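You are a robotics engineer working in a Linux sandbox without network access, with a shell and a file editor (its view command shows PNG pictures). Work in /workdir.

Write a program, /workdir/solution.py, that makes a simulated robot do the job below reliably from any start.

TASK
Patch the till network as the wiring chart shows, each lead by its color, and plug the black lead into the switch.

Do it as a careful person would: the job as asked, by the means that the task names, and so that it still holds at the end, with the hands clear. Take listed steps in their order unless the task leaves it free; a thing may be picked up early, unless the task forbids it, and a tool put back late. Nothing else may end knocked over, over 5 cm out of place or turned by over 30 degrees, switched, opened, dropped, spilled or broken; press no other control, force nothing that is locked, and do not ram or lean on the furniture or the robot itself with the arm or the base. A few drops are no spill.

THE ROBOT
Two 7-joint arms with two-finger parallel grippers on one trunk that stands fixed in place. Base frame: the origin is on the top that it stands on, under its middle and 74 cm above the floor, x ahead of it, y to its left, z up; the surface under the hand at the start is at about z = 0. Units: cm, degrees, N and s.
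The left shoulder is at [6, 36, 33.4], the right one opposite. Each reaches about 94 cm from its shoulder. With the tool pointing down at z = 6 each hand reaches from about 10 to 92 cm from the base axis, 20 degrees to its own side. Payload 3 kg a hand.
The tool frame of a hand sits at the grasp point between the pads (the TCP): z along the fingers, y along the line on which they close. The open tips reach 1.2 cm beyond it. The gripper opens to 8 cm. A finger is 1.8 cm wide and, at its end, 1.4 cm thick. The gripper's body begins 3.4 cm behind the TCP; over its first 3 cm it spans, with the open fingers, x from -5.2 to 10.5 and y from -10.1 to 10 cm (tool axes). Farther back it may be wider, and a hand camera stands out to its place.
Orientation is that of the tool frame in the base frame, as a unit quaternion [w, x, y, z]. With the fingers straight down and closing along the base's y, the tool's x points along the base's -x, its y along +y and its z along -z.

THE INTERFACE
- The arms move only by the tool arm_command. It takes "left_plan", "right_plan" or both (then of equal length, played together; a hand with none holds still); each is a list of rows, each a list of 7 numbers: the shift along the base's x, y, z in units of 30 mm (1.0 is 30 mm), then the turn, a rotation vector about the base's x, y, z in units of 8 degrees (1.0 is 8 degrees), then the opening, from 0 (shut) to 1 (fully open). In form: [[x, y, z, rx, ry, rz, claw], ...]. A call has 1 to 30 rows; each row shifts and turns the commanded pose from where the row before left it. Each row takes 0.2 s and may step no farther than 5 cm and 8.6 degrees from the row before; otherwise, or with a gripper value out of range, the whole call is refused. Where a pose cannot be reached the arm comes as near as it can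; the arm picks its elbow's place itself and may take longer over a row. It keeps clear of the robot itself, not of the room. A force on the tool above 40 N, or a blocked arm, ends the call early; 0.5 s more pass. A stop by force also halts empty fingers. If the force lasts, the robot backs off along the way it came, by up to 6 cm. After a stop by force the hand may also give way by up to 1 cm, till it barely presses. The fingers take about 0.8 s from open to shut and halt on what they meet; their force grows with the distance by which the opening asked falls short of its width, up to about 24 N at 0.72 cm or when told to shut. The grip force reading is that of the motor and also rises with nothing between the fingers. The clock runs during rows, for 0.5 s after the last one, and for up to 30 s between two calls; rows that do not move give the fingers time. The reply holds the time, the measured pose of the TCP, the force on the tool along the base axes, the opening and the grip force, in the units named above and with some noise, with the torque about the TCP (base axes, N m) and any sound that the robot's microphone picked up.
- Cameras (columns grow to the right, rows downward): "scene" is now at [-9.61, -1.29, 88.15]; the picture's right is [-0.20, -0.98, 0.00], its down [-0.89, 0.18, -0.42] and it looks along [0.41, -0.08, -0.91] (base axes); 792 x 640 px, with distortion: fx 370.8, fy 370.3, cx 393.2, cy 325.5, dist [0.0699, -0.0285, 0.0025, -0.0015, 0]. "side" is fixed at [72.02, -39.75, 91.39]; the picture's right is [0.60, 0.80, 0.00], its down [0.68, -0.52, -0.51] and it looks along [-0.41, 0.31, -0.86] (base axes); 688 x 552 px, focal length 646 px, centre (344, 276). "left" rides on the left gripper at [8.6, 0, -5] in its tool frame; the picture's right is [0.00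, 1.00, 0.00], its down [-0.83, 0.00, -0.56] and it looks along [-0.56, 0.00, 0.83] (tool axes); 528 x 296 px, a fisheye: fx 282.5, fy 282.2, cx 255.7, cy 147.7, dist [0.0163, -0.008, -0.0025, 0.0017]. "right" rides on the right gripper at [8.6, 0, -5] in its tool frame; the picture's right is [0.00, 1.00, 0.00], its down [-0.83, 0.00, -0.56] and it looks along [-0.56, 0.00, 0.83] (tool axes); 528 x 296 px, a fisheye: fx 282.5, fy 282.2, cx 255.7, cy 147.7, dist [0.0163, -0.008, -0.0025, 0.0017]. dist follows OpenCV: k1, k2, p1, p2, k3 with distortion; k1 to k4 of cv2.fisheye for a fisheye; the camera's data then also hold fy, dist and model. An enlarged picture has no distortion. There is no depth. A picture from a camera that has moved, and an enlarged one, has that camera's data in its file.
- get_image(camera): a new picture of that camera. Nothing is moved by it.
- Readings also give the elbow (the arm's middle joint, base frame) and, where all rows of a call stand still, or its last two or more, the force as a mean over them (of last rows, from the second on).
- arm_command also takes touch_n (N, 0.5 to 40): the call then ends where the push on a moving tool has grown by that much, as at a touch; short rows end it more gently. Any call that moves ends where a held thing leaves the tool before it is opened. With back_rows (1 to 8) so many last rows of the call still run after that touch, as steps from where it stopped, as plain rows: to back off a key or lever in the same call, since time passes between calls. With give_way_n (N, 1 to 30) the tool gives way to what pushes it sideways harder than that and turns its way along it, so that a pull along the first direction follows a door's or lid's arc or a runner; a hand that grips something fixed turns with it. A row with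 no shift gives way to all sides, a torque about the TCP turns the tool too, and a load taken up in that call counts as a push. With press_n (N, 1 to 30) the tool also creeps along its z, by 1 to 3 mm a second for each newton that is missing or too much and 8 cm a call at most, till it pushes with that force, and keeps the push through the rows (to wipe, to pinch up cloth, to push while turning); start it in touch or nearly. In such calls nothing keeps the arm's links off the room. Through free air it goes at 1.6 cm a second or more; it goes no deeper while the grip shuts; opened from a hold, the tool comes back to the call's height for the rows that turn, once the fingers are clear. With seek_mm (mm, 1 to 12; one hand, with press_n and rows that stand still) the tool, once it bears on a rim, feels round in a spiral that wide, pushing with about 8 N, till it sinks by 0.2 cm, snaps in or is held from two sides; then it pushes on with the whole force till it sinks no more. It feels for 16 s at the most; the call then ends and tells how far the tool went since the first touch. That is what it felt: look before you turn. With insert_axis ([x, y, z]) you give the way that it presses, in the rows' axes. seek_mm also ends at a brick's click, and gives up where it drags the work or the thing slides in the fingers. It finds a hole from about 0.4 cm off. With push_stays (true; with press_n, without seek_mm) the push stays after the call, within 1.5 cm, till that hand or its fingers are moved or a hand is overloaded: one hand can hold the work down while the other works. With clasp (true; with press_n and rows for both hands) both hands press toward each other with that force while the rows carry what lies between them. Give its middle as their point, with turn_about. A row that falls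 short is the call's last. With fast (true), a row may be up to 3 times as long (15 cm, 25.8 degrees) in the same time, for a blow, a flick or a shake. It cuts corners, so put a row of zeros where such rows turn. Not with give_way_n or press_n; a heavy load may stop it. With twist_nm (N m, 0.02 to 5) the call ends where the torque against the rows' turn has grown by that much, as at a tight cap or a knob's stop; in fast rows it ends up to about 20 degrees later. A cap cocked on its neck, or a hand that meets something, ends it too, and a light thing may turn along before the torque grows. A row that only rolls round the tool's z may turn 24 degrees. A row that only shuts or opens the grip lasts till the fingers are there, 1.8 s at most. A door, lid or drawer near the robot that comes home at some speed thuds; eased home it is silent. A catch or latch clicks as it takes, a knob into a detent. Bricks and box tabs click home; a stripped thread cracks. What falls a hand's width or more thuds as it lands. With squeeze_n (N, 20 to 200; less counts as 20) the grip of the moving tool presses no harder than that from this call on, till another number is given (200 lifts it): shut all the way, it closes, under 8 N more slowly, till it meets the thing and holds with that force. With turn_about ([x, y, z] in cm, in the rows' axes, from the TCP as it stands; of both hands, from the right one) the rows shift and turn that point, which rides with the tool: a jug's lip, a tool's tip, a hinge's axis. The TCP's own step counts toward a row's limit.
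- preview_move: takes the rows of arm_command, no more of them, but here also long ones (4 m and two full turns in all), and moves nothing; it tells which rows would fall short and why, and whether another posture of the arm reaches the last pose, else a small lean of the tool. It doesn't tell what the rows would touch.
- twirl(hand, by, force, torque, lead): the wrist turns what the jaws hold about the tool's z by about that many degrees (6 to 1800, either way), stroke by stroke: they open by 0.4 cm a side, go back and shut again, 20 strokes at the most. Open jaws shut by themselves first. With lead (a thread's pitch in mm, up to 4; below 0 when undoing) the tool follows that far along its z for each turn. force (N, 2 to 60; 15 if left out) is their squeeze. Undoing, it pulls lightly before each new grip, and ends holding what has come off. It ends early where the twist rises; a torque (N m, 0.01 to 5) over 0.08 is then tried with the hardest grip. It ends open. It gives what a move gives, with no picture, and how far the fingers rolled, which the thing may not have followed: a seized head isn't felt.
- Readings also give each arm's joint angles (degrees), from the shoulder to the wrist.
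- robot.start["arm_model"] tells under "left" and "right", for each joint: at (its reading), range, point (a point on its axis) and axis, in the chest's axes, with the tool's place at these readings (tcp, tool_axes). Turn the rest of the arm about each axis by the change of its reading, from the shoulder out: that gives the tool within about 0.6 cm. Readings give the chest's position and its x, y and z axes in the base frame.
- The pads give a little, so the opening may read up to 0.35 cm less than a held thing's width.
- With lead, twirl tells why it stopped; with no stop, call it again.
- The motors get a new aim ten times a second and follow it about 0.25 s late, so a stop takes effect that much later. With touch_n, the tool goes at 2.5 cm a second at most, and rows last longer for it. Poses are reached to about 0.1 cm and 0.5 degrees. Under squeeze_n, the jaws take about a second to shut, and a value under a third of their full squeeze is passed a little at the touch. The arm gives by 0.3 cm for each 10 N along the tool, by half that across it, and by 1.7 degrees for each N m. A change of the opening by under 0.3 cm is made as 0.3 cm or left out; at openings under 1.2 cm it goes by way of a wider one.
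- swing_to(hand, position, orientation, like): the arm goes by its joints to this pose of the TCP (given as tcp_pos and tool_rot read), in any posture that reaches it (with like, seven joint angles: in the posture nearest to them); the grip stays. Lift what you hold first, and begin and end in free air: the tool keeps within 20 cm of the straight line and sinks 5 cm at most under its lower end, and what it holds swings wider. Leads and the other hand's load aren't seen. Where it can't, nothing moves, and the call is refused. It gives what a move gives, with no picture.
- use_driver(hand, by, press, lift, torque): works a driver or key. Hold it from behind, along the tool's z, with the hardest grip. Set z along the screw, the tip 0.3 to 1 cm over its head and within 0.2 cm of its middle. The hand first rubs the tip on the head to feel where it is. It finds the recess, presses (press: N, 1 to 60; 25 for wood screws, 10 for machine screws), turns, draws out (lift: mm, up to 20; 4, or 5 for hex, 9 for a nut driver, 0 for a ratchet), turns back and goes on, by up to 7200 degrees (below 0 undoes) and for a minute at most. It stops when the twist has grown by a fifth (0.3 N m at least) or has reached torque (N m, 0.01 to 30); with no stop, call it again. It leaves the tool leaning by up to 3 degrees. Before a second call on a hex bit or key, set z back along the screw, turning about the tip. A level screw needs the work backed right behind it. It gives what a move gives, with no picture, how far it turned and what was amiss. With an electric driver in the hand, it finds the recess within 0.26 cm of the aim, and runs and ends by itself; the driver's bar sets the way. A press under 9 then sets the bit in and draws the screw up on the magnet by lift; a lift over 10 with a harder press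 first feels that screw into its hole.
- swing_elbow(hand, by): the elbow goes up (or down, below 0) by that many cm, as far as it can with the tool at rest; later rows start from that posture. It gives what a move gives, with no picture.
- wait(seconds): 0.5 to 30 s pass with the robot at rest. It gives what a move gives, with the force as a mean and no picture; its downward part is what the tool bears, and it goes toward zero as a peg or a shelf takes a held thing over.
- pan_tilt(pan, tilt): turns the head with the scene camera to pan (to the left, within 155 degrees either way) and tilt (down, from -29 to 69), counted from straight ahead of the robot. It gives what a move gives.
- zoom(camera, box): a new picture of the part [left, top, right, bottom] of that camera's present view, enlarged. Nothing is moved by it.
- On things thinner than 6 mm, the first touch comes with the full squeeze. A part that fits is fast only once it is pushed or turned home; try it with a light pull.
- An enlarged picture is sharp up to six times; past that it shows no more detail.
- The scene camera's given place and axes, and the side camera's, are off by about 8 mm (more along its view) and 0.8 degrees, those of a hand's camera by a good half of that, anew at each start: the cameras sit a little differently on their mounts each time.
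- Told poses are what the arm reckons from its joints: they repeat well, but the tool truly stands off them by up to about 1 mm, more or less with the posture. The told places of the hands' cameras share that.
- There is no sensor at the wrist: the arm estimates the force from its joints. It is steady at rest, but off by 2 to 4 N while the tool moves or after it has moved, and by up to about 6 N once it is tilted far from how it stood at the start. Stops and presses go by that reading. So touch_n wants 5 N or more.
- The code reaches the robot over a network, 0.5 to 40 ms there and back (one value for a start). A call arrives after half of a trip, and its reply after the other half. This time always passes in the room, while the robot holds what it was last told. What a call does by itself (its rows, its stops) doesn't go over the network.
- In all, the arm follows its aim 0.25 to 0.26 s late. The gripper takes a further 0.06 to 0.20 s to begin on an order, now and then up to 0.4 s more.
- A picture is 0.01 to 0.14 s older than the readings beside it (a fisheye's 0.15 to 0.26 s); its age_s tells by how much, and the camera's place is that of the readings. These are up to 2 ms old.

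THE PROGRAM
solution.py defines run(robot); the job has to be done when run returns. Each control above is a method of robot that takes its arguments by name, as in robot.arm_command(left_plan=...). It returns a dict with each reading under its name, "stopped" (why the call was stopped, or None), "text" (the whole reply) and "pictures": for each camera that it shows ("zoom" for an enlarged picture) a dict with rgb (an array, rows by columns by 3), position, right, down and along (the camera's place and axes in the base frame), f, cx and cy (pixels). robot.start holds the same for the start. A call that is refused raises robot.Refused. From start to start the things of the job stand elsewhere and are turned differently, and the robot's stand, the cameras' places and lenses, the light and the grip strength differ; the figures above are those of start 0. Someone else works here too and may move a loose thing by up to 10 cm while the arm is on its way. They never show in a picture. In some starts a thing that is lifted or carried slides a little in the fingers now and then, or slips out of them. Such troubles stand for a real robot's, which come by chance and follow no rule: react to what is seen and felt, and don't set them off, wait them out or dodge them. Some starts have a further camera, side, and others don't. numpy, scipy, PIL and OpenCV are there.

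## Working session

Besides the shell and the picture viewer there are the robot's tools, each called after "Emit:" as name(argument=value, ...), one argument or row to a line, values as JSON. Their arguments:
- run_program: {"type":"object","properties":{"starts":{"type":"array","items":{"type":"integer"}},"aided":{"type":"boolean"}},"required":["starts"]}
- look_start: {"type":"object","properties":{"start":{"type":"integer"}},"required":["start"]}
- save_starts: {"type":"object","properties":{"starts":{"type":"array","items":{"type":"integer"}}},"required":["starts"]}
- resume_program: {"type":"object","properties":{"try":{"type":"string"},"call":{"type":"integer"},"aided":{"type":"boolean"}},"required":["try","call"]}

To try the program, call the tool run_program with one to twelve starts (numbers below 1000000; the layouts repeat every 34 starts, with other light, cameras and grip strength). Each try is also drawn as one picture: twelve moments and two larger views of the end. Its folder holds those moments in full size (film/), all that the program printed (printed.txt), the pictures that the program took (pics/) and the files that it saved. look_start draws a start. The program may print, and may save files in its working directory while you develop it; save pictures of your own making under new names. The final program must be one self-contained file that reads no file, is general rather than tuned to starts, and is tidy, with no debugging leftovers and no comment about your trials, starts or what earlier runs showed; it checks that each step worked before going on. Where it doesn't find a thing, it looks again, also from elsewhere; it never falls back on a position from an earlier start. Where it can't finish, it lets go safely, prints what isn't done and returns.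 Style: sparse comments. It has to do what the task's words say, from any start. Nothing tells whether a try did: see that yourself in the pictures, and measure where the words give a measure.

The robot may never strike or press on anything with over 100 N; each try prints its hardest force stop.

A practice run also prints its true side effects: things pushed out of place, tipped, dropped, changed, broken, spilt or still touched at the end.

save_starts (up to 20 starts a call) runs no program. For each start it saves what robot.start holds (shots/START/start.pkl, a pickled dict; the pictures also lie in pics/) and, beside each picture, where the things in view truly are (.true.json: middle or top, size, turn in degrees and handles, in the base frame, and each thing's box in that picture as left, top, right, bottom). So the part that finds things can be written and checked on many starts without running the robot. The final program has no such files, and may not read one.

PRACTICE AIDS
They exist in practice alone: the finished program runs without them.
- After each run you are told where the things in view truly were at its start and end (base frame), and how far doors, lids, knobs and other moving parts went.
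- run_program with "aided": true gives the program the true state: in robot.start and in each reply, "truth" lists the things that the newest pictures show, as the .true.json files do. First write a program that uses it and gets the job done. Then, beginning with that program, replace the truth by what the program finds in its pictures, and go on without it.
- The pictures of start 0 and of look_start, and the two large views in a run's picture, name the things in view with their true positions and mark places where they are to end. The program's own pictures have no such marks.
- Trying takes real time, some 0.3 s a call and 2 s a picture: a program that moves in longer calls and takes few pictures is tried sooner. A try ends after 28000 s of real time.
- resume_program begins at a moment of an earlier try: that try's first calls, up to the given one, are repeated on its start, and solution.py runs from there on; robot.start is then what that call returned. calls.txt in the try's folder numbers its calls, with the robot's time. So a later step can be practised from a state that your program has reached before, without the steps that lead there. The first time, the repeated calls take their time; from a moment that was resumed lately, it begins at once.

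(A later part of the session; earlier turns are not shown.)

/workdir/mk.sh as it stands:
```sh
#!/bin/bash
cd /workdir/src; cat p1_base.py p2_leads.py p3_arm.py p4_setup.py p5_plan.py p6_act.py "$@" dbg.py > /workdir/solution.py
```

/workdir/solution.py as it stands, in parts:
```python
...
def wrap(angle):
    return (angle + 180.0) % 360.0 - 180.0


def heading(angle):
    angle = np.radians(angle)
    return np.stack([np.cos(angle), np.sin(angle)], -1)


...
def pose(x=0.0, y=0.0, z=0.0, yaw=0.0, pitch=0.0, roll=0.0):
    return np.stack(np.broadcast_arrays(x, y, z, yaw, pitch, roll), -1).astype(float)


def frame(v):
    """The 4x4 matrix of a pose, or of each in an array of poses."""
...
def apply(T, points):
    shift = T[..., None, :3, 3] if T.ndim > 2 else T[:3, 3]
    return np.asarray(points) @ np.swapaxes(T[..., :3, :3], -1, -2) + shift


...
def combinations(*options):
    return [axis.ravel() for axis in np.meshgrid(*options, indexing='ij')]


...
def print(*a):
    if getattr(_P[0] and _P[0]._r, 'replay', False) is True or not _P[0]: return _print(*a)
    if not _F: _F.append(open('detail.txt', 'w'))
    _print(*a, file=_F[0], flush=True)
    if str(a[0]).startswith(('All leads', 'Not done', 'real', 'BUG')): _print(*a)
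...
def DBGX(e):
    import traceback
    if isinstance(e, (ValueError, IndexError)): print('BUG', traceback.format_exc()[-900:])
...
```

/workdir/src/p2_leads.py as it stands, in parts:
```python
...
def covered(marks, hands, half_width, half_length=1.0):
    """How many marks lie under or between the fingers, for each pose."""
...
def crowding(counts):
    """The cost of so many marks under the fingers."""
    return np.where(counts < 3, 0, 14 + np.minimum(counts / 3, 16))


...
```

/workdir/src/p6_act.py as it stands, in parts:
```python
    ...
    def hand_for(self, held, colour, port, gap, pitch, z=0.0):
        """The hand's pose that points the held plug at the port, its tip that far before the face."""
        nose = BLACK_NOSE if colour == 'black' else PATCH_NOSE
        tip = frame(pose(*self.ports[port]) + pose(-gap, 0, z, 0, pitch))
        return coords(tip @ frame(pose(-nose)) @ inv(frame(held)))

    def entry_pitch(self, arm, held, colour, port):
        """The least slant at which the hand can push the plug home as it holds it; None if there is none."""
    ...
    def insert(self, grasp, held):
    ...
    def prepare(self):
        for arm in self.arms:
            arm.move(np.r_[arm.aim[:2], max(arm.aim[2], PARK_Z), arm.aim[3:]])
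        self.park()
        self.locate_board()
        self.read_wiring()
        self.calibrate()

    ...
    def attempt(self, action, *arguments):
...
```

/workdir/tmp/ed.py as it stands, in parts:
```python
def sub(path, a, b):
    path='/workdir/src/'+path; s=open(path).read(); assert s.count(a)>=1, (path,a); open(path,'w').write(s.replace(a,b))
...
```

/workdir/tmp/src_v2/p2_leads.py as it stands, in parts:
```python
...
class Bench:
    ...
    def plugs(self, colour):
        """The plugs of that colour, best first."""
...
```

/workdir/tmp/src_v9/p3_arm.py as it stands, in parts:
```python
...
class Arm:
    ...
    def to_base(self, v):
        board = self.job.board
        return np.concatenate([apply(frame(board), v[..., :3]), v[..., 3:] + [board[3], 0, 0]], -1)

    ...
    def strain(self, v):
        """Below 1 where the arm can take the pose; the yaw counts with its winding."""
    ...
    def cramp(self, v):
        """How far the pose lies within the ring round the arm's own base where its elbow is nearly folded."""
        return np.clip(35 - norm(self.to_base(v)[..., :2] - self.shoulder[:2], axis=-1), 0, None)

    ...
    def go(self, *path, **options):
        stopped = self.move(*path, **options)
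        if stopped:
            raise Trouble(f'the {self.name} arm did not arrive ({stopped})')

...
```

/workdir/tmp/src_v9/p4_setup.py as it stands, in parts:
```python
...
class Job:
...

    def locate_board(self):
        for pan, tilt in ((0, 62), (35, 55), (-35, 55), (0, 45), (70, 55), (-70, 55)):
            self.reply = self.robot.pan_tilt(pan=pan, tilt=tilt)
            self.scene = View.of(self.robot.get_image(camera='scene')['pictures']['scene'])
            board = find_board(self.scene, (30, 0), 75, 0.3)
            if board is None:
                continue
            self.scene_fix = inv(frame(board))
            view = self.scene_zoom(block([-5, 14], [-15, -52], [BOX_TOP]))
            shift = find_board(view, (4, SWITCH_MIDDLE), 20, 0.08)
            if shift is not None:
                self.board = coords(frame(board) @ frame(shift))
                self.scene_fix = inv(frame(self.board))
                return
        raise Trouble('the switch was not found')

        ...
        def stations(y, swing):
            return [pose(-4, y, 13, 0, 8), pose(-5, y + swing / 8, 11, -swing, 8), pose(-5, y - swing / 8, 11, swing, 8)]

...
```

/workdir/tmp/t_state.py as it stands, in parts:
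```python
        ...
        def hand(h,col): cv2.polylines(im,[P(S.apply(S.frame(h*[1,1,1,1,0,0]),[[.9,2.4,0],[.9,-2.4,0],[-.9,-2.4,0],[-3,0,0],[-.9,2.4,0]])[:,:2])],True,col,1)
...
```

```bash
cd /workdir && cat src/p6_act.py; cat src/dbg.py
```

```text
    # ------------------------------------------------------------ looking

    def survey(self, view, colours, known):
        """Adds the loose plugs that the picture shows to the known ones. Gives each with the port it belongs in."""
        bench = Bench(view, (-42, 4), (-72, 26), 0.15, self.plugged_colours())
        self.marks = np.r_[self.marks, bench.marks] if known else bench.marks
        return [end for colour in colours
                for end in self.loose_ends(view, bench, colour, [plug for plug, _ in known if plug.colour == colour])]

    def loose_ends(self, view, bench, colour, known):
        empty = [port for port in self.wiring[colour] if port not in self.plugged]
        seated = [self.ports[port] for port in self.wiring[colour] if port in self.plugged]
        plugs = [plug for plug in known if not plug.hidden]
        plugs += [plug for plug in bench.plugs[colour]
                  if all(norm(plug.pose[:2] - view.behind(port, 0.6)) + abs(plug.pose[3]) / 20 > 3.5 for port in seated)
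                  and all(norm(plug.pose[:2] - other.pose[:2]) > 3 for other in plugs)
                  and (colour != 'black' or len(plug.cable) > 24)]
        plugs = (plugs + [plug for plug in known if plug.hidden])[:len(empty)]
        exits = [port + [TAIL, 0, 0] for port in seated] + [SUPPLY_EXIT] * (colour == 'black')
        traces = [plug.cable for plug in plugs] + [bench.trace(colour, view.behind(spot, 0.6), 180) for spot in exits]
        if len(traces) == 2:
            plugs = [joined(plug, trace) for plug, trace in zip(plugs, traces[::-1])]
        elif traces and len(traces[0]) > 14:
            plugs.append(hidden_end(colour, traces[0]))
        plugs.sort(key=lambda plug: -plug.pose[1])
        if len(plugs) < len(empty) and plugs and plugs[0].pose[1] < plugs[0].cable[-1][1]:
            empty = empty[1:]
        return [(wound(plug, port, bool(exits), self.tries(port) >= 3), port) for plug, port in zip(plugs, empty)]

    def tries(self, port):
        return sum(tried.port == port for tried, _ in self.history)

    def plugged_colours(self):
        return {colour for colour, ports in self.wiring.items() if self.plugged & set(ports)}

    def next_grasp(self, colours):
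        """Chooses from the scene camera's picture, and looks with the hands where that shows too little."""
        self.park()
        ends = self.survey(self.scene_zoom(block([-34, 8], [20, -66], [0])), colours, [])
        grasp, lookouts = self.choose(ends), self.lookouts()
        while lookouts:
            wanted = self.plugged_colours() & set(colours) | {grasp.plug.colour} if grasp else colours
            missing = {port for colour in wanted for port in self.wiring[colour]} - self.plugged
            missing -= {port for plug, port in ends if not plug.hidden}
            if not missing:
                break
            guesses = [plug.pose[:2] for plug, port in ends if port in missing] or [self.ports[min(missing)][:2]]
            arm, station = lookouts.pop(np.argmin([norm(spot[:2] - guesses[0]) for _, spot in lookouts]))
            if grasp and len(lookouts) < 2:
                break
            try:
                arm.travel(arm.shaft(station), 8.0)
                ends = self.survey(arm.look(WIDE).above_fingers(), colours, ends)
            except (Trouble, self.robot.Refused) as trouble:
                print(trouble)
            arm.park()
            grasp = self.choose(ends)
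        return grasp

    def lookouts(self):
        """Poses from which each hand's camera sees the bench before its own shoulder, and the middle."""
        aside = pose(*(6 * min(self.searches, 1) * heading(135 * self.searches)))
        return [(arm, spot + aside) for arm in self.arms for spot in (
            arm.to_board(pose(*(arm.shoulder[:2] + [30, 5 * arm.side]), TRAVEL_Z, -170 * arm.side)),
            pose(-8, -21 + 14 * arm.side, TRAVEL_Z))]

    def look_again(self, grasp, zoom):
        """Plans the grasp afresh from the hand's own picture; None if it shows no such way."""
        arm, plug = grasp.arm, grasp.plug
        view = arm.look(zoom)
        x, y = grasp.hand[:2]
        bench = Bench(view.above_fingers(), (x - 11, x + 11), (y - 11, y + 11), 0.1, self.plugged_colours())
        unseen = without(self.marks, plug)
        marks = np.r_[bench.marks, unseen[bench.at(bench.shown, unseen[:, :2]) == 0]]
        if grasp.kind == 'plug':
            near = [p for p in bench.plugs[plug.colour] if norm(p.pose[:2] - plug.pose[:2]) < 7]
            seen = min(near, key=lambda p: norm(p.pose[:2] - plug.pose[:2]), default=plug)
            start = pose(*seen.pose[:3], plug.pose[3] + wrap(seen.pose[3] - plug.pose[3]))
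            place, match = fit_plug(view, plug.colour, start, [1, 1, 0.08, 15, 3, 4])
            DBG('   fit', place, round(match, 2), len(near), TRUTH(self, plug.colour, frame(place)))
            if not near and match < 0.5:
                raise Trouble(f'the {plug.colour} plug is no longer there')
            if zoom == CLOSE and grasp.direct and plug.colour != 'black' and match > 0.6 and on_its_side(view, place):
                self.doubts[grasp.port] = 2
                raise Trouble(f'the {plug.colour} plug lies on its side')
            cable = plug.cable if norm(place[:2] - plug.pose[:2]) < 2 else seen.cable
            plug = Plug(plug.colour, place if match > 0.4 else start, np.r_[seen.cable, cable[len(seen.cable):]])
        else:
            plug = followed(view.above_fingers(), plug)
            if plug is None:
                raise Trouble(f'the {grasp.plug.colour} cable is no longer there')
        for option in self.grasps(plug, grasp.port, marks, grasp)[:6]:
            if option.cost < grasp.cost + 12 and arm.can([backed(option.hand, 6), option.hand]):
                DBG('   plan', option.kind, option.hand, option.opening, option.cost)
                return replace(option, cost=grasp.cost)
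        return None

    def held_pose(self, arm, colour, guess):
        """The pose of the plug in the hand's frame."""
        view = arm.look(arm.zoom_on(apply(frame(guess), [GRIP_X, 0, 0]), 5.8))
        held, match = fit_held(view.placed(inv(frame(arm.at)) @ view.T), colour, guess)
        DBG('   held', held, match, arm.reading('gripper_width'), TRUTH(self, colour, frame(arm.at) @ frame(held)))
        if match < 0.35:
            raise Trouble(f'the {colour} plug is not seen in the hand')
        return held

    # ------------------------------------------------------------ handling

    def take(self, grasp):
        """Brings the fingers down to the lead, looking twice on the way. Gives the grasp as made."""
        arm, colour = grasp.arm, grasp.plug.colour
        self.blocked.append(grasp)
        arm.travel(backed(grasp.hand, 12), grasp.opening)
        self.blocked.pop()
        nearer = self.look_again(grasp, DOWN) or grasp
        arm.go(backed(nearer.hand, 6), opening=nearer.opening, rest=2)
        final = self.look_again(nearer, CLOSE)
        if final is None:
            self.blocked.append(grasp)
            raise Trouble(f'the {colour} lead cannot be taken that way')
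        arm.go(backed(final.hand, 3), opening=final.opening, step=2)
        aim = final.hand + np.r_[(arm.aim - arm.at)[:3], 0, 0, 0]
        for _ in range(2):
            if not arm.move(aim, step=0.5, touch_n=12) or arm.force[2] > 6:
                break
        miss = arm.at - final.hand
        DBG('   down', miss[:3], arm.force)
        if miss[2] > (0.6 if final.kind == 'slide' else 0.3) or norm(miss[:2]) > 0.5:
            self.blocked.append(grasp)
            raise Trouble(f'the fingers did not get down to the {colour} lead')
        return final

    def handle(self, grasp):
        grasp = self.take(grasp)
        arm, colour = grasp.arm, grasp.plug.colour
        if grasp.kind == 'slide':
            return self.slide(grasp)
        arm.move(opening=0.0)
        width = float(arm.reading('gripper_width'))
        DBG('   width', width)
        if not (1.2 < width < 2.05 if grasp.kind == 'plug' else width < 0.75):
            arm.move(opening=grasp.opening)
            raise Trouble(f'the fingers did not close on the {colour} lead alone')
        arm.holding, self.blocked = True, []
        anchor, limit = self.anchor(grasp.plug, grasp.port)
        if grasp.kind == 'cable' and grasp.beyond > limit / 2:
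            return self.pull(grasp, anchor + [3, 0])
        held = coords(inv(frame(arm.at)) @ frame(grasp.plug.pose))
        raised = backed(arm.aim, 2)
        arm.go(raised, np.r_[raised[:2], max(CARRY_Z, raised[2]), raised[3:]], step=1, rest=2)
        if grasp.kind == 'turn':
            return self.turn_over(grasp)
        if arm.reading('gripper_width') > 1.7:
            # Held across its corners, the plug has to be set down flat first.
            self.doubts[grasp.port] += colour != 'black'
        elif grasp.direct:
            return self.insert(grasp, self.held_pose(arm, colour, held))
        return self.lay_down(grasp)

    def slide(self, grasp):
        """Draws the cable away from the board, and a little back to part it from the leads that it met."""
        arm, start = grasp.arm, grasp.arm.aim
        paths = [[start - pose(far), start - pose(far - 2)] for far in np.clip(start[0] + 13, 7, 11) * np.array([1, 0.75, 0.5])]
        self.blocked = []
        arm.move(*next((path for path in paths if arm.can(path)), paths[-1]), step=0.4, touch_n=18)
        DBG('   slid', (arm.at - start)[:3], arm.force)

    def pull(self, grasp, pivot):
        arm = grasp.arm
        paths = ([arm.aim + pose(z=1.7), hand] for hand in self.pulls(grasp, pivot))
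        arm.move(*next(filter(arm.can, paths), []), step=0.5, touch_n=10)
        self.release(arm)

    def lay_down(self, grasp):
        arm = grasp.arm
        for hand in self.destinations(grasp):
            route = arm.way(arm.aim, np.r_[hand[:2], CARRY_Z, hand[3:]], [hand])
            if route:
                arm.go(*route, step=1.5, touch_n=SNAG)
                break
        else:
            hand = grasp.hand
        arm.move(hand + pose(z=2), hand + pose(z=0.3), step=0.5, touch_n=12)
        self.release(arm)

    def turn_over(self, grasp):
        """Lowers the hanging plug with the hand leaning far over, so that it tips onto its next face."""
        arm, plug = grasp.arm, grasp.plug
        facing = np.sign(heading(grasp.hand[3]) @ heading(grasp.onward))
        self.turns[grasp.port] += 1
        for lean in np.array([66, 55, -66, -55]) * facing * (-1) ** self.turns[grasp.port]:
            for hand in self.destinations(grasp, lean):
                top = pose(*hand[:2], TURN_Z, hand[3])
                leaning, upright = [top + pose(roll=lean), hand], [hand * [1, 1, 1, 1, 0, 0], pose(*hand[:2], 3.5, hand[3])]
                route = arm.way(arm.aim, top, leaning + upright)
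                if route:
                    arm.go(*route, *leaning, step=2.5, rest=1, touch_n=SNAG)
                    for port in self.wiring[plug.colour]:
                        self.doubts[port] = 0
                    arm.move(opening=3.5)
                    arm.move(*upright, step=1.5, touch_n=12)
                    return self.release(arm)
        return self.lay_down(grasp)

    @staticmethod
    def release(arm):
        arm.move(opening=max(arm.opening, 2.8))
        arm.move(backed(arm.aim, 1.3), step=1, touch_n=10)
        arm.move(opening=5.0)
        arm.shake_off(max(arm.aim[2] + 5, CLEAR_Z))

    def let_go(self, arm):
        """Sets down whatever the hand still holds, away from the boxes."""
        if arm.holding:
            here = arm.aim
            away = pose(min(here[0], -13), here[1], max(here[2], 3), here[3])
            arm.move(np.r_[away[0], here[1:]], away, step=1.5, touch_n=SNAG)
            arm.move(pose(*arm.aim[:2], 1.7, away[3]), step=0.5, touch_n=10)
            self.release(arm)
        elif arm.opening == 0:
            arm.move(opening=2.6)

    # ------------------------------------------------------------ plugging

    def hand_for(self, held, colour, port, gap, pitch, z=0.0):
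        """The hand's pose that points the held plug at the port, its tip that far before the face."""
        nose = BLACK_NOSE if colour == 'black' else PATCH_NOSE
        tip = frame(pose(*self.ports[port]) + pose(-gap, 0, z, 0, pitch))
        return coords(tip @ frame(pose(-nose)) @ inv(frame(held)))

    def entry_pitch(self, arm, held, colour, port):
        """The least slant at which the hand can push the plug home as it holds it; None if there is none."""
        if held[2] - held[0] * np.sin(np.radians(held[4])) < -1.65 or not 0.9 < held[0] < 2.8 or abs(held[5]) > 17:
            return None
        depth = BLACK_NOSE if colour == 'black' else PATCH_NOSE
        for pitch in (0, 3, -3, 6, -6, 9):
            hands = np.array([self.hand_for(held, colour, port, gap, pitch) for gap in (-depth, 0.8)])
            if self.clear(hands[:1], 1.5, 0.05)[0] and arm.strain(hands).max() < 1.03:
                return pitch
        return None

    def carry(self, grasp, held):
        """Brings the plug before its port, if possible nose up as its hanging cable would have it."""
        arm, colour, port = grasp.arm, grasp.plug.colour, grasp.port
        pitch = self.entry_pitch(arm, held, colour, port)
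        if pitch is None:
            return None
        # The black plug shows only against the wood, so it stops farther from the switch.
        far, tilt = 6.5 if colour == 'black' else 3.5, min(CARRY_PITCH, 20 + held[4])
        for gap, tilt in ((far, tilt), (far, pitch), (2.0, pitch), (1.0, pitch)):
            before = self.hand_for(held, colour, port, gap, tilt)
            onward = [self.hand_for(held, colour, port, x, pitch) for x in (gap, -1.3)]
            tipped = np.r_[arm.aim[:4], before[4:]]
            if arm.strain(tipped) > max(0.96, arm.strain(arm.aim)):
                tipped = arm.aim
            route = arm.way(tipped, np.r_[before[:2], CARRY_Z, before[3:]], onward)
            if route:
                arm.go(*route, step=2, touch_n=SNAG)
                return gap
        return None

    def insert(self, grasp, held):
        arm, colour, port = grasp.arm, grasp.plug.colour, grasp.port
        gap = self.carry(grasp, held)
        if gap is None:
            return self.lay_down(grasp)
        above = arm.aim
        for rise in (0, -0.35, 0.35):
            arm.go(self.hand_for(held, colour, port, gap, self.entry_pitch(arm, held, colour, port) or 0), step=1, rest=2)
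            held = self.held_pose(arm, colour, held)
            pitch = self.entry_pitch(arm, held, colour, port)
            if pitch is None:
                arm.go(above, step=1)
                return self.lay_down(grasp)
            ready = self.hand_for(held, colour, port, 0.5, pitch, rise)
            arm.go(ready - pose(0.4), step=0.5, rest=1)
            arm.go(arm.aim + (ready - arm.at), step=0.25, rest=1)
            snapped = self.push(arm, press_n=27, seek_mm=3)
            depth = (arm.at - ready)[0] - 0.5
            DBG('   depth', depth, 'pitch', pitch, snapped, arm.at - ready, arm.force, TRUTH(self, colour, frame(arm.at) @ frame(held)))
            if not snapped and depth > 0.55:
                snapped = self.push_firmly(arm)
                depth = (arm.at - ready)[0] - 0.5
            if snapped or depth > 0.75:
                self.plugged.add(port)
                if snapped:
                    self.home.add(port)
                arm.move(opening=2.6)
                return None
            # Where the tip met the face tells how far the plug stands out of the fingers.
            held[0] -= min(depth, 0.3)
            arm.go(arm.aim - pose(1.3), step=0.5)
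        self.doubts[port] += colour != 'black'
        raise Trouble(f'the {colour} plug does not go into {PORT_NAMES[port]}')

    def push(self, arm, **options):
        """Pushes the held plug towards its port; tells whether it was heard to snap in."""
        arm.move(rest=8, insert_axis=frame(self.board)[:3, 0].tolist(), **options)
        DBG('   push', options, [l for l in self.reply['text'].split('\n') if 'went' in l], arm.at, arm.force)
        return any('heard' in line and ('snap' in line or 'click' in line) for line in self.reply['text'].splitlines())

    def push_firmly(self, arm):
        return any([self.push(arm, press_n=force) for force in (30, 30, 2)])

    def check(self, colour, port):
        """Looks at a port that should hold its plug, and pushes the plug again unless it is known to be home."""
        seat = pose(*self.ports[port])
        hover = seat + pose(-1.5, 0, 6)
        arm, idle = sorted(self.arms, key=lambda a: max(0.93, a.strain(seat - pose(4))) + a.goal[2] / 2000)
        idle.park()
        if abs(arm.aim[2] - hover[2]) < 0.5 and arm.can([hover]):
            arm.go(hover, rest=2)
        else:
            arm.travel(hover, 2.6)
        view = arm.look(CLOSE)
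        place, match = fit_plug(view, colour, seat, [1, 0.2, 0.03, 3, 4, 3], [pose(), pose(-0.6), pose(-1.1)])
        DBG('   in port', colour, port, place - seat, match, TRUTH(self, colour, frame(place)))
        if match < 0.3 or abs(place[1] - seat[1]) > 0.35:
            if port not in self.home or find_port(view, seat[:3], 0.2, port == POWER) is not None:
                self.plugged.discard(port)
                self.home.discard(port)
        elif port not in self.home or place[0] < seat[0] - 0.35:
            grip = pose(place[0] + GRIP_X, place[1], place[2] + 0.6)
            arm.go(backed(grip, 3))
            if arm.move(grip, step=0.5, touch_n=12) and arm.at[2] > grip[2] + 0.3:
                raise Trouble(f'the fingers did not get round the plug in {PORT_NAMES[port]}')
            arm.move(opening=0.0)
            start = arm.at[0]
            self.home.discard(port)
            if arm.reading('gripper_width') < 1.0:
                self.plugged.discard(port)
            elif self.push_firmly(arm) or place[0] + arm.at[0] - start > seat[0] - 0.25:
                self.home.add(port)
            arm.move(opening=2.6)

    # ------------------------------------------------------------ the whole job

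    def prepare(self):
        for arm in self.arms:
            arm.move(np.r_[arm.aim[:2], max(arm.aim[2], PARK_Z), arm.aim[3:]])
        self.park()
        self.locate_board()
        self.read_wiring()
        self.calibrate()

    def ends(self, colours):
        return sorted(((colour, port) for colour in colours for port in self.wiring[colour]), key=lambda end: end[1])

    def unfinished(self, colours):
        return [colour for colour in colours if not self.home >= set(self.wiring[colour])]

    def attempt(self, action, *arguments):
        try:
            action(*arguments)
            return True
        except (Trouble, self.robot.Refused, ValueError, IndexError) as trouble:
            print(f'{trouble}; looking again')
            DBGX(trouble)
        for arm in self.arms:
            self.let_go(arm)
        return False

    def advance(self, colours):
        """Plugs in one plug, or moves a lead so that this becomes possible."""
        grasp = self.next_grasp(colours)
        if grasp is None:
            self.searches += 1
            raise Trouble(f'no way is seen to take a lead ({", ".join(colours)})')
        DBG('DO', grasp.plug.colour, grasp.port, grasp.kind, grasp.arm.name, grasp.hand.round(), grasp.direct)
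        askew = self.doubts[grasp.port] >= 2
        went_well = self.attempt(self.handle, grasp)
        if askew:
            self.doubts[grasp.port] = min(self.doubts[grasp.port], 1)
        self.history = [(tried, 0.9 * weight) for tried, weight in self.history]
        if grasp.port not in self.plugged:
            self.history.append((grasp, 2.0 if went_well and not grasp.direct else 5.0))

    def work(self):
        for colours, rounds in ((PATCH_COLOURS, 45), (COLOURS, 15)):
            for _ in range(rounds):
                self.attempt(self.advance, self.unfinished(colours))
                for colour, port in self.ends(colours):
                    for _ in range(3):
                        if port in self.plugged - self.home:
                            self.attempt(self.check, colour, port)
                if not self.unfinished(colours):
                    for colour, port in self.ends(colours):
                        self.attempt(self.check, colour, port)
                DBG('plugged', self.plugged, 'home', self.home)
                if not self.unfinished(colours):
                    break


def run(robot):
    job = Job(robot)
    if job.attempt(job.prepare) or job.attempt(job.prepare):
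        job.attempt(job.work)
    job.attempt(job.park)
    if job.wiring is None:
        print('Not done: no lead is plugged in')
        return
    undone = [f'{colour} in {PORT_NAMES[port]}' for colour, port in job.ends(COLOURS) if port not in job.home]
    print('Not done: ' + ', '.join(undone) if undone else 'All leads are plugged in as the chart shows.')


import pickle as _pickle, time as _time
np.set_printoptions(precision=2, suppress=True, linewidth=200)
class _Proxy:
    def __init__(s, r): s._r = r; s.start = r.start; s.Refused = r.Refused; s.log = [('start', {}, r.start)]; s.t = 0
    def __getattr__(s, n):
        def f(**k):
            try: r = getattr(s._r, n)(**k)
            except s.Refused as e:
                s.log.append((n, k, str(e))); print('   REFUSED', n, e); raise
            s.log.append((n, k, r)); s.t = r.get('time_s', s.t)
            if r.get('stopped') or 'heard' in r.get('text', ''): print('   #', len(s.log) - 1, str(r.get('stopped'))[:110].split('; the comm')[0], [l for l in r['text'].split('\n') if 'heard' in l])
            return r
        return f
_P = [None]
_F = []
_print = print
def print(*a):
    if getattr(_P[0] and _P[0]._r, 'replay', False) is True or not _P[0]: return _print(*a)
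    if not _F: _F.append(open('detail.txt', 'w'))
    _print(*a, file=_F[0], flush=True)
    if str(a[0]).startswith(('All leads', 'Not done', 'real', 'BUG')): _print(*a)
def DBG(*a): print(f'[{len(_P[0].log)-1} {_P[0].t:.0f}s]' if _P[0] else '', *[np.round(x, 3) if isinstance(x, (float, np.floating)) else x for x in a])
def DBGX(e):
    import traceback
    if isinstance(e, (ValueError, IndexError)): print('BUG', traceback.format_exc()[-900:])
def TRUTH(job, colour=None, near=None):
    for n, k, r in _P[0].log[::-1]:
        if isinstance(r, dict) and r.get('truth'):
            t = r['truth']; t = t['things'] if isinstance(t, dict) else t
            out = []
            for x in t:
                if 'plug' in x['name'] and (colour is None or x['name'].startswith(colour)):
                    yaw = x['yaw'] + 90; c = np.array(x['centre'], float); c[:2] += (0.7 if 'black' in x['name'] else 0.6) * heading(yaw)
                    out.append((x['name'].split()[0], np.r_[apply(inv(frame(job.board)), c), wrap(yaw - job.board[3]), x['tilt'] - 90]))
            if near is not None and out: v = coords(near); p = min((p for _, p in out), key=lambda p: norm(p[:3] - v[:3])); return f'err {wrap(v[:5] - p)}'
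            return out
    return []
_run = run
def run(robot):
    p = _P[0] = _Proxy(robot); t = _time.time(); c = _time.process_time()
    try: _run(p)
    finally:
        if getattr(robot, 'replay', False) is not True: _pickle.dump(p.log, open('log.pkl', 'wb'))
        print('real', round(_time.time() - t), 'cpu', round(_time.process_time() - c), 'calls', len(p.log))
```

```bash
cd /workdir && cat > fin.py <<'EOF'
import re, ast, collections
src = ''.join(open(f'src/{n}.py').read() for n in ('p1_base','p2_leads','p3_arm','p4_setup','p5_plan','p6_act'))
lines = [l for l in src.split('\n') if not re.match(r'\s*DBGX?\(', l)]
out = '\n'.join(lines).rstrip('\n') + '\n'
assert 'DBG' not in out and 'TRUTH' not in out and 'truth' not in out
tree = ast.parse(out)
open('solution.py', 'w').write(out)
loads = collections.Counter(n.id for n in ast.walk(tree) if isinstance(n, ast.Name) and isinstance(n.ctx, ast.Load))
attrs = collections.Counter(n.attr for n in ast.walk(tree) if isinstance(n, ast.Attribute) and isinstance(n.ctx, ast.Load))
for n in tree.body:
    names = []
    if isinstance(n, ast.Assign): names = [x.id for t in n.targets for x in ast.walk(t) if isinstance(x, ast.Name)]
    elif isinstance(n, (ast.FunctionDef, ast.ClassDef)): names = [n.name]
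    elif isinstance(n, (ast.Import, ast.ImportFrom)): names = [a.asname or a.name for a in n.names]
    for x in names:
        if not loads[x] and x != 'run': print('unused global', x)
    if isinstance(n, ast.ClassDef):
        for m in n.body:
            if isinstance(m, ast.FunctionDef) and not attrs[m.name] and not m.name.startswith('__'): print('unused method', m.name)
for n in ast.walk(tree):
    if isinstance(n, ast.Attribute) and isinstance(n.ctx, ast.Store) and not attrs[n.attr]: print('unused attr', n.attr)
    if isinstance(n, ast.FunctionDef):
        st = {x.id for x in ast.walk(n) if isinstance(x, ast.Name) and isinstance(x.ctx, ast.Store)} | {a.arg for a in n.args.args}
        ld = {x.id for x in ast.walk(n) if isinstance(x, ast.Name) and isinstance(x.ctx, ast.Load)}
        for x in st - ld - {'_', 'self'}: print('unused local', n.name, x)
print(len(lines), 'lines; longer than 120:', sum(len(l) > 120 for l in lines), 'max', max(map(len, lines)))
EOF
python3 fin.py; awk 'length>120{print FILENAME":"FNR": "length}' solution.py | head -70; grep -c '#' solution.py
```

```text
1629 lines; longer than 120: 17 max 135
solution.py:511: 130
solution.py:753: 126
solution.py:770: 125
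solution.py:931: 121
solution.py:936: 131
solution.py:1060: 125
solution.py:1065: 131
solution.py:1078: 126
solution.py:1080: 126
solution.py:1082: 129
solution.py:1165: 124
solution.py:1185: 128
solution.py:1186: 135
solution.py:1213: 122
solution.py:1395: 128
solution.py:1425: 124
solution.py:1500: 122
28
```

```bash
cd /workdir && diff -r tmp/src_v9 src; cat tmp/sum.sh; ls runs/035_start44 runs/035_start44/* | head -40
```

```text
diff -r tmp/src_v9/p5_plan.py src/p5_plan.py
172c172,173
<             cost += max(norm(lever) - 7, 0) * (np.abs(turn) / 100 + 0.03 * (distance - (after - before) @ lever / norm(lever)))
---
>             sideways = np.abs(turn) / 100 + 0.03 * (distance - (after - before) @ lever / norm(lever))
>             cost += max(norm(lever) - 7, 0) * sideways * min(1 + self.tries(port), 4)
diff -r tmp/src_v9/p6_act.py src/p6_act.py
112a113
>         self.blocked.append(grasp)
113a115
>         self.blocked.pop()
#!/bin/bash
# condensed log
grep -vE '^\[[0-9]+ [0-9]+s\] +(option|fit|plan|down|held|in port|push|adjust|scene fix|plugged)|it sank and|did not arrive' $(ls runs/$1/detail.txt 2>/dev/null || echo runs/$1/printed.txt) | sed -E 's/np\.float64|np\.|array//g; s/ +/ /g; s/; looking again//; s/stopped in row//; s/\(the readings.*//; s/\] \[[-0-9. ]*\] err.*/]/' | cut -c1-${2:-150}
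runs/035_start44/calls.txt
runs/035_start44/detail.txt
runs/035_start44/film.png
runs/035_start44/log.pkl
runs/035_start44/printed.txt
runs/035_start44/solution.py

runs/035_start44:
calls.txt
detail.txt
film
film.png
log.pkl
pics
printed.txt
solution.py

runs/035_start44/film:
00_0s.png
01_32s.png
02_56s.png
03_109s.png
04_171s.png
05_244s.png
06_305s.png
07_430s.png
08_589s.png
09_798s.png
10_904s.png
11_1009s.png

runs/035_start44/pics:
000_left.json
000_left.png
000_right.json
000_right.png
000_scene.json
000_scene.png
000_side.json
000_side.png
```

```bash
cd /workdir && awk 'length>120{print FNR": "$0}' solution.py
```

```text
511:             marks += [np.c_[apply(frame(plug.pose), nose)[:, :2], np.tile([1, n], (len(nose), 1))] for plug in self.plugs[colour]]
753:         lean = 75.4 - np.degrees(np.arctan2(rise, out) + np.arccos((upper ** 2 + span ** 2 - fore ** 2) / (2 * upper * span)))
770:                 + 5 * np.clip(33 + spare - reach, 0, None) + 3 * np.clip(min(20, norm(self.to_base(v)[:2])) - trunk, 0, None)
931:             return [pose(-4, y, 13, 0, 8), pose(-5, y + swing / 8, 11, -swing, 8), pose(-5, y - swing / 8, 11, swing, 8)]
936:                            key=lambda o: max(0.93, arm.strain(np.array(stations(*o))).max()) - o[1] / 2000 + arm.side * o[0] / 1e4)
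1060:             flip, pitch, roll, floor = combinations([0, 180], [0, 7, 14, -10, -20, -30], [0, 5, -5, 9, -9, 13, -13, 16, -16],
1065:             crowd = covered(others, level, 0.8) + np.where(floor > 0.6, covered(tall, level, width), covered(others, level, width))
1078:         n, turn, pitch, roll = combinations(np.arange(len(steps)), [0, 15, -15, 180, 195, 165], [0, 12, -12, -25], [0, 5, -5])
1080:             crowd = crowding(covered(others, level, opening / 2 + 1.6)) + np.minimum(covered(others, level, 3.3, 1.8) / 12, 4)
1082:             cost = (5.9 + np.abs(steps[n] - best) / 7 + spots[n, 2] / 3 + crowd[n] + (turn > 90) + (turn % 180 > 0) * 4 / opening
1165:             now = pose(*(stance[:2] + 0.85 * grasp.beyond * heading(grasp.onward)), 0, now[3] + wrap(grasp.onward - now[3]))
1185:         cost = (8 * (1 - ease) + 10 * (1 - room) + 0.15 * distance + 0.5 * arm.cramp(hands) + 0.25 * np.clip(kink - 70, 0, None)
1186:                 + 0.3 * np.clip(span - norm(chord, axis=1), 0, None) + 0.02 * np.abs(bend) + 0.07 * np.clip(np.abs(bend) - 30, 0, None)
1213:         cost = (arm.cramp(hands) - np.minimum(norm(hands[:, :2] - behind, axis=1), 28) + np.abs(swing) * (1 - follow) / 30
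1395:         paths = [[start - pose(far), start - pose(far - 2)] for far in np.clip(start[0] + 13, 7, 11) * np.array([1, 0.75, 0.5])]
1425:                 leaning, upright = [top + pose(roll=lean), hand], [hand * [1, 1, 1, 1, 0, 0], pose(*hand[:2], 3.5, hand[3])]
1500:             arm.go(self.hand_for(held, colour, port, gap, self.entry_pitch(arm, held, colour, port) or 0), step=1, rest=2)
```

```bash
cd /workdir && cat > tmp/e40.py <<'EOF'
import sys; sys.path.insert(0,'tmp')
from ed import *
import inspect; print(inspect.getsource(sub))
EOF
python3 tmp/e40.py
```

```text
def sub(path, a, b):
    path='/workdir/src/'+path; s=open(path).read(); assert s.count(a)>=1, (path,a); open(path,'w').write(s.replace(a,b))
```

```bash
cd /workdir && cat > tmp/e40.py <<'EOF'
import sys; sys.path.insert(0,'tmp')
from ed import *
sub('p2_leads.py', """            marks += [np.c_[apply(frame(plug.pose), nose)[:, :2], np.tile([1, n], (len(nose), 1))] for plug in self.plugs[colour]]
""", """            marks += [np.c_[apply(frame(plug.pose), nose)[:, :2], np.tile([1, n], (len(nose), 1))]
                      for plug in self.plugs[colour]]
""")
sub('p3_arm.py', """        lean = 75.4 - np.degrees(np.arctan2(rise, out) + np.arccos((upper ** 2 + span ** 2 - fore ** 2) / (2 * upper * span)))
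""", """        spread = np.arccos((upper ** 2 + span ** 2 - fore ** 2) / (2 * upper * span))
        lean = 75.4 - np.degrees(np.arctan2(rise, out) + spread)
""")
sub('p3_arm.py', """                + 5 * np.clip(33 + spare - reach, 0, None) + 3 * np.clip(min(20, norm(self.to_base(v)[:2])) - trunk, 0, None)
""", """                + 5 * np.clip(33 + spare - reach, 0, None)
                + 3 * np.clip(min(20, norm(self.to_base(v)[:2])) - trunk, 0, None)
""")
sub('p4_setup.py', """            return [pose(-4, y, 13, 0, 8), pose(-5, y + swing / 8, 11, -swing, 8), pose(-5, y - swing / 8, 11, swing, 8)]

        def plan(arm):
            middles = (-6.6, -30.7)
            y, swing = min(((y, swing) for y in middles for swing in (40, 30, 20)),
                           key=lambda o: max(0.93, arm.strain(np.array(stations(*o))).max()) - o[1] / 2000 + arm.side * o[0] / 1e4)
""", """            return [pose(-4, y, 13, 0, 8)] + [pose(-5, y - yaw / 8, 11, yaw, 8) for yaw in (-swing, swing)]

        def awkwardness(arm, y, swing):
            return max(0.93, arm.strain(np.array(stations(y, swing))).max()) - swing / 2000 + arm.side * y / 1e4

        def plan(arm):
            middles = (-6.6, -30.7)
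            y, swing = min(product(middles, (40, 30, 20)), key=lambda option: awkwardness(arm, *option))
""")
sub('p5_plan.py', """            flip, pitch, roll, floor = combinations([0, 180], [0, 7, 14, -10, -20, -30], [0, 5, -5, 9, -9, 13, -13, 16, -16],
                                                    np.array([0.13, 0.4, 0.65, 0.85]) + lift)
""", """            flip, pitch, roll, floor = combinations(
                [0, 180], [0, 7, 14, -10, -20, -30], [0, 5, -5, 9, -9, 13, -13, 16, -16],
                np.array([0.13, 0.4, 0.65, 0.85]) + lift)
""")
sub('p5_plan.py', """            crowd = covered(others, level, 0.8) + np.where(floor > 0.6, covered(tall, level, width), covered(others, level, width))
""", """            beside = np.where(floor > 0.6, covered(tall, level, width), covered(others, level, width))
            crowd = covered(others, level, 0.8) + beside
""")
sub('p5_plan.py', """        n, turn, pitch, roll = combinations(np.arange(len(steps)), [0, 15, -15, 180, 195, 165], [0, 12, -12, -25], [0, 5, -5])
""", """        n, turn, pitch, roll = combinations(
            np.arange(len(steps)), [0, 15, -15, 180, 195, 165], [0, 12, -12, -25], [0, 5, -5])
""")
sub('p5_plan.py', """            crowd = crowding(covered(others, level, opening / 2 + 1.6)) + np.minimum(covered(others, level, 3.3, 1.8) / 12, 4)
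""", """            crowd = (crowding(covered(others, level, opening / 2 + 1.6))
                     + np.minimum(covered(others, level, 3.3, 1.8) / 12, 4))
""")
sub('p5_plan.py', """            cost = (5.9 + np.abs(steps[n] - best) / 7 + spots[n, 2] / 3 + crowd[n] + (turn > 90) + (turn % 180 > 0) * 4 / opening
                    + np.abs(pitch) / 8 + np.abs(roll) / 3 + 2 * (opening < 2))
""", """            cost = (5.9 + np.abs(steps[n] - best) / 7 + spots[n, 2] / 3 + crowd[n] + (turn > 90)
                    + (turn % 180 > 0) * 4 / opening + np.abs(pitch) / 8 + np.abs(roll) / 3 + 2 * (opening < 2))
""")
sub('p5_plan.py', """            now = pose(*(stance[:2] + 0.85 * grasp.beyond * heading(grasp.onward)), 0, now[3] + wrap(grasp.onward - now[3]))
""", """            landing = stance[:2] + 0.85 * grasp.beyond * heading(grasp.onward)
            now = pose(*landing, 0, now[3] + wrap(grasp.onward - now[3]))
""")
sub('p5_plan.py', """        cost = (8 * (1 - ease) + 10 * (1 - room) + 0.15 * distance + 0.5 * arm.cramp(hands) + 0.25 * np.clip(kink - 70, 0, None)
                + 0.3 * np.clip(span - norm(chord, axis=1), 0, None) + 0.02 * np.abs(bend) + 0.07 * np.clip(np.abs(bend) - 30, 0, None)
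""", """        cost = (8 * (1 - ease) + 10 * (1 - room) + 0.15 * distance + 0.5 * arm.cramp(hands)
                + 0.25 * np.clip(kink - 70, 0, None) + 0.3 * np.clip(span - norm(chord, axis=1), 0, None)
                + 0.02 * np.abs(bend) + 0.07 * np.clip(np.abs(bend) - 30, 0, None)
""")
sub('p5_plan.py', """        cost = (arm.cramp(hands) - np.minimum(norm(hands[:, :2] - behind, axis=1), 28) + np.abs(swing) * (1 - follow) / 30
                + np.clip(hands[:, 0] + 10, 0, None))
""", """        cost = (arm.cramp(hands) - np.minimum(norm(hands[:, :2] - behind, axis=1), 28)
                + np.abs(swing) * (1 - follow) / 30 + np.clip(hands[:, 0] + 10, 0, None))
""")
sub('p6_act.py', """        paths = [[start - pose(far), start - pose(far - 2)] for far in np.clip(start[0] + 13, 7, 11) * np.array([1, 0.75, 0.5])]
""", """        lengths = np.clip(start[0] + 13, 7, 11) * np.array([1, 0.75, 0.5])
        paths = [[start - pose(far), start - pose(far - 2)] for far in lengths]
""")
sub('p6_act.py', """                leaning, upright = [top + pose(roll=lean), hand], [hand * [1, 1, 1, 1, 0, 0], pose(*hand[:2], 3.5, hand[3])]
""", """                leaning = [top + pose(roll=lean), hand]
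                upright = [hand * [1, 1, 1, 1, 0, 0], pose(*hand[:2], 3.5, hand[3])]
""")
sub('p6_act.py', """            arm.go(self.hand_for(held, colour, port, gap, self.entry_pitch(arm, held, colour, port) or 0), step=1, rest=2)
""", """            pitch = self.entry_pitch(arm, held, colour, port) or 0
            arm.go(self.hand_for(held, colour, port, gap, pitch), step=1, rest=2)
""")
sub('p4_setup.py', """    def locate_board(self):
        for pan, tilt in ((0, 62), (35, 55), (-35, 55), (0, 45), (70, 55), (-70, 55)):
            self.reply = self.robot.pan_tilt(pan=pan, tilt=tilt)
""", """    def locate_board(self, aside):
        for pan, tilt in ((0, 62), (35, 55), (-35, 55), (0, 45), (70, 55), (-70, 55)):
            self.reply = self.robot.pan_tilt(pan=pan + aside, tilt=tilt - abs(aside) / 3)
""")
sub('p6_act.py', """    def prepare(self):
""", """    def prepare(self, aside):
""")
sub('p6_act.py', "self.locate_board()", "self.locate_board(aside)")
sub('p6_act.py', """    if job.attempt(job.prepare) or job.attempt(job.prepare):
""", """    if any(job.attempt(job.prepare, aside) for aside in (0, 12, -12)):
""")
EOF
python3 tmp/e40.py && python3 fin.py && ./mk.sh && python3 -c "import ast;ast.parse(open('solution.py').read())" && grep -n "locate_board\|\.prepare" tmp/*.py src/st.py | head
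```

```text
1643 lines; longer than 120: 0 max 120
tmp/e40.py:80:sub('p4_setup.py', """    def locate_board(self):
tmp/e40.py:83:""", """    def locate_board(self, aside):
tmp/e40.py:90:sub('p6_act.py', "self.locate_board()", "self.locate_board(aside)")
tmp/e40.py:91:sub('p6_act.py', """    if job.attempt(job.prepare) or job.attempt(job.prepare):
tmp/e40.py:92:""", """    if any(job.attempt(job.prepare, aside) for aside in (0, 12, -12)):
```

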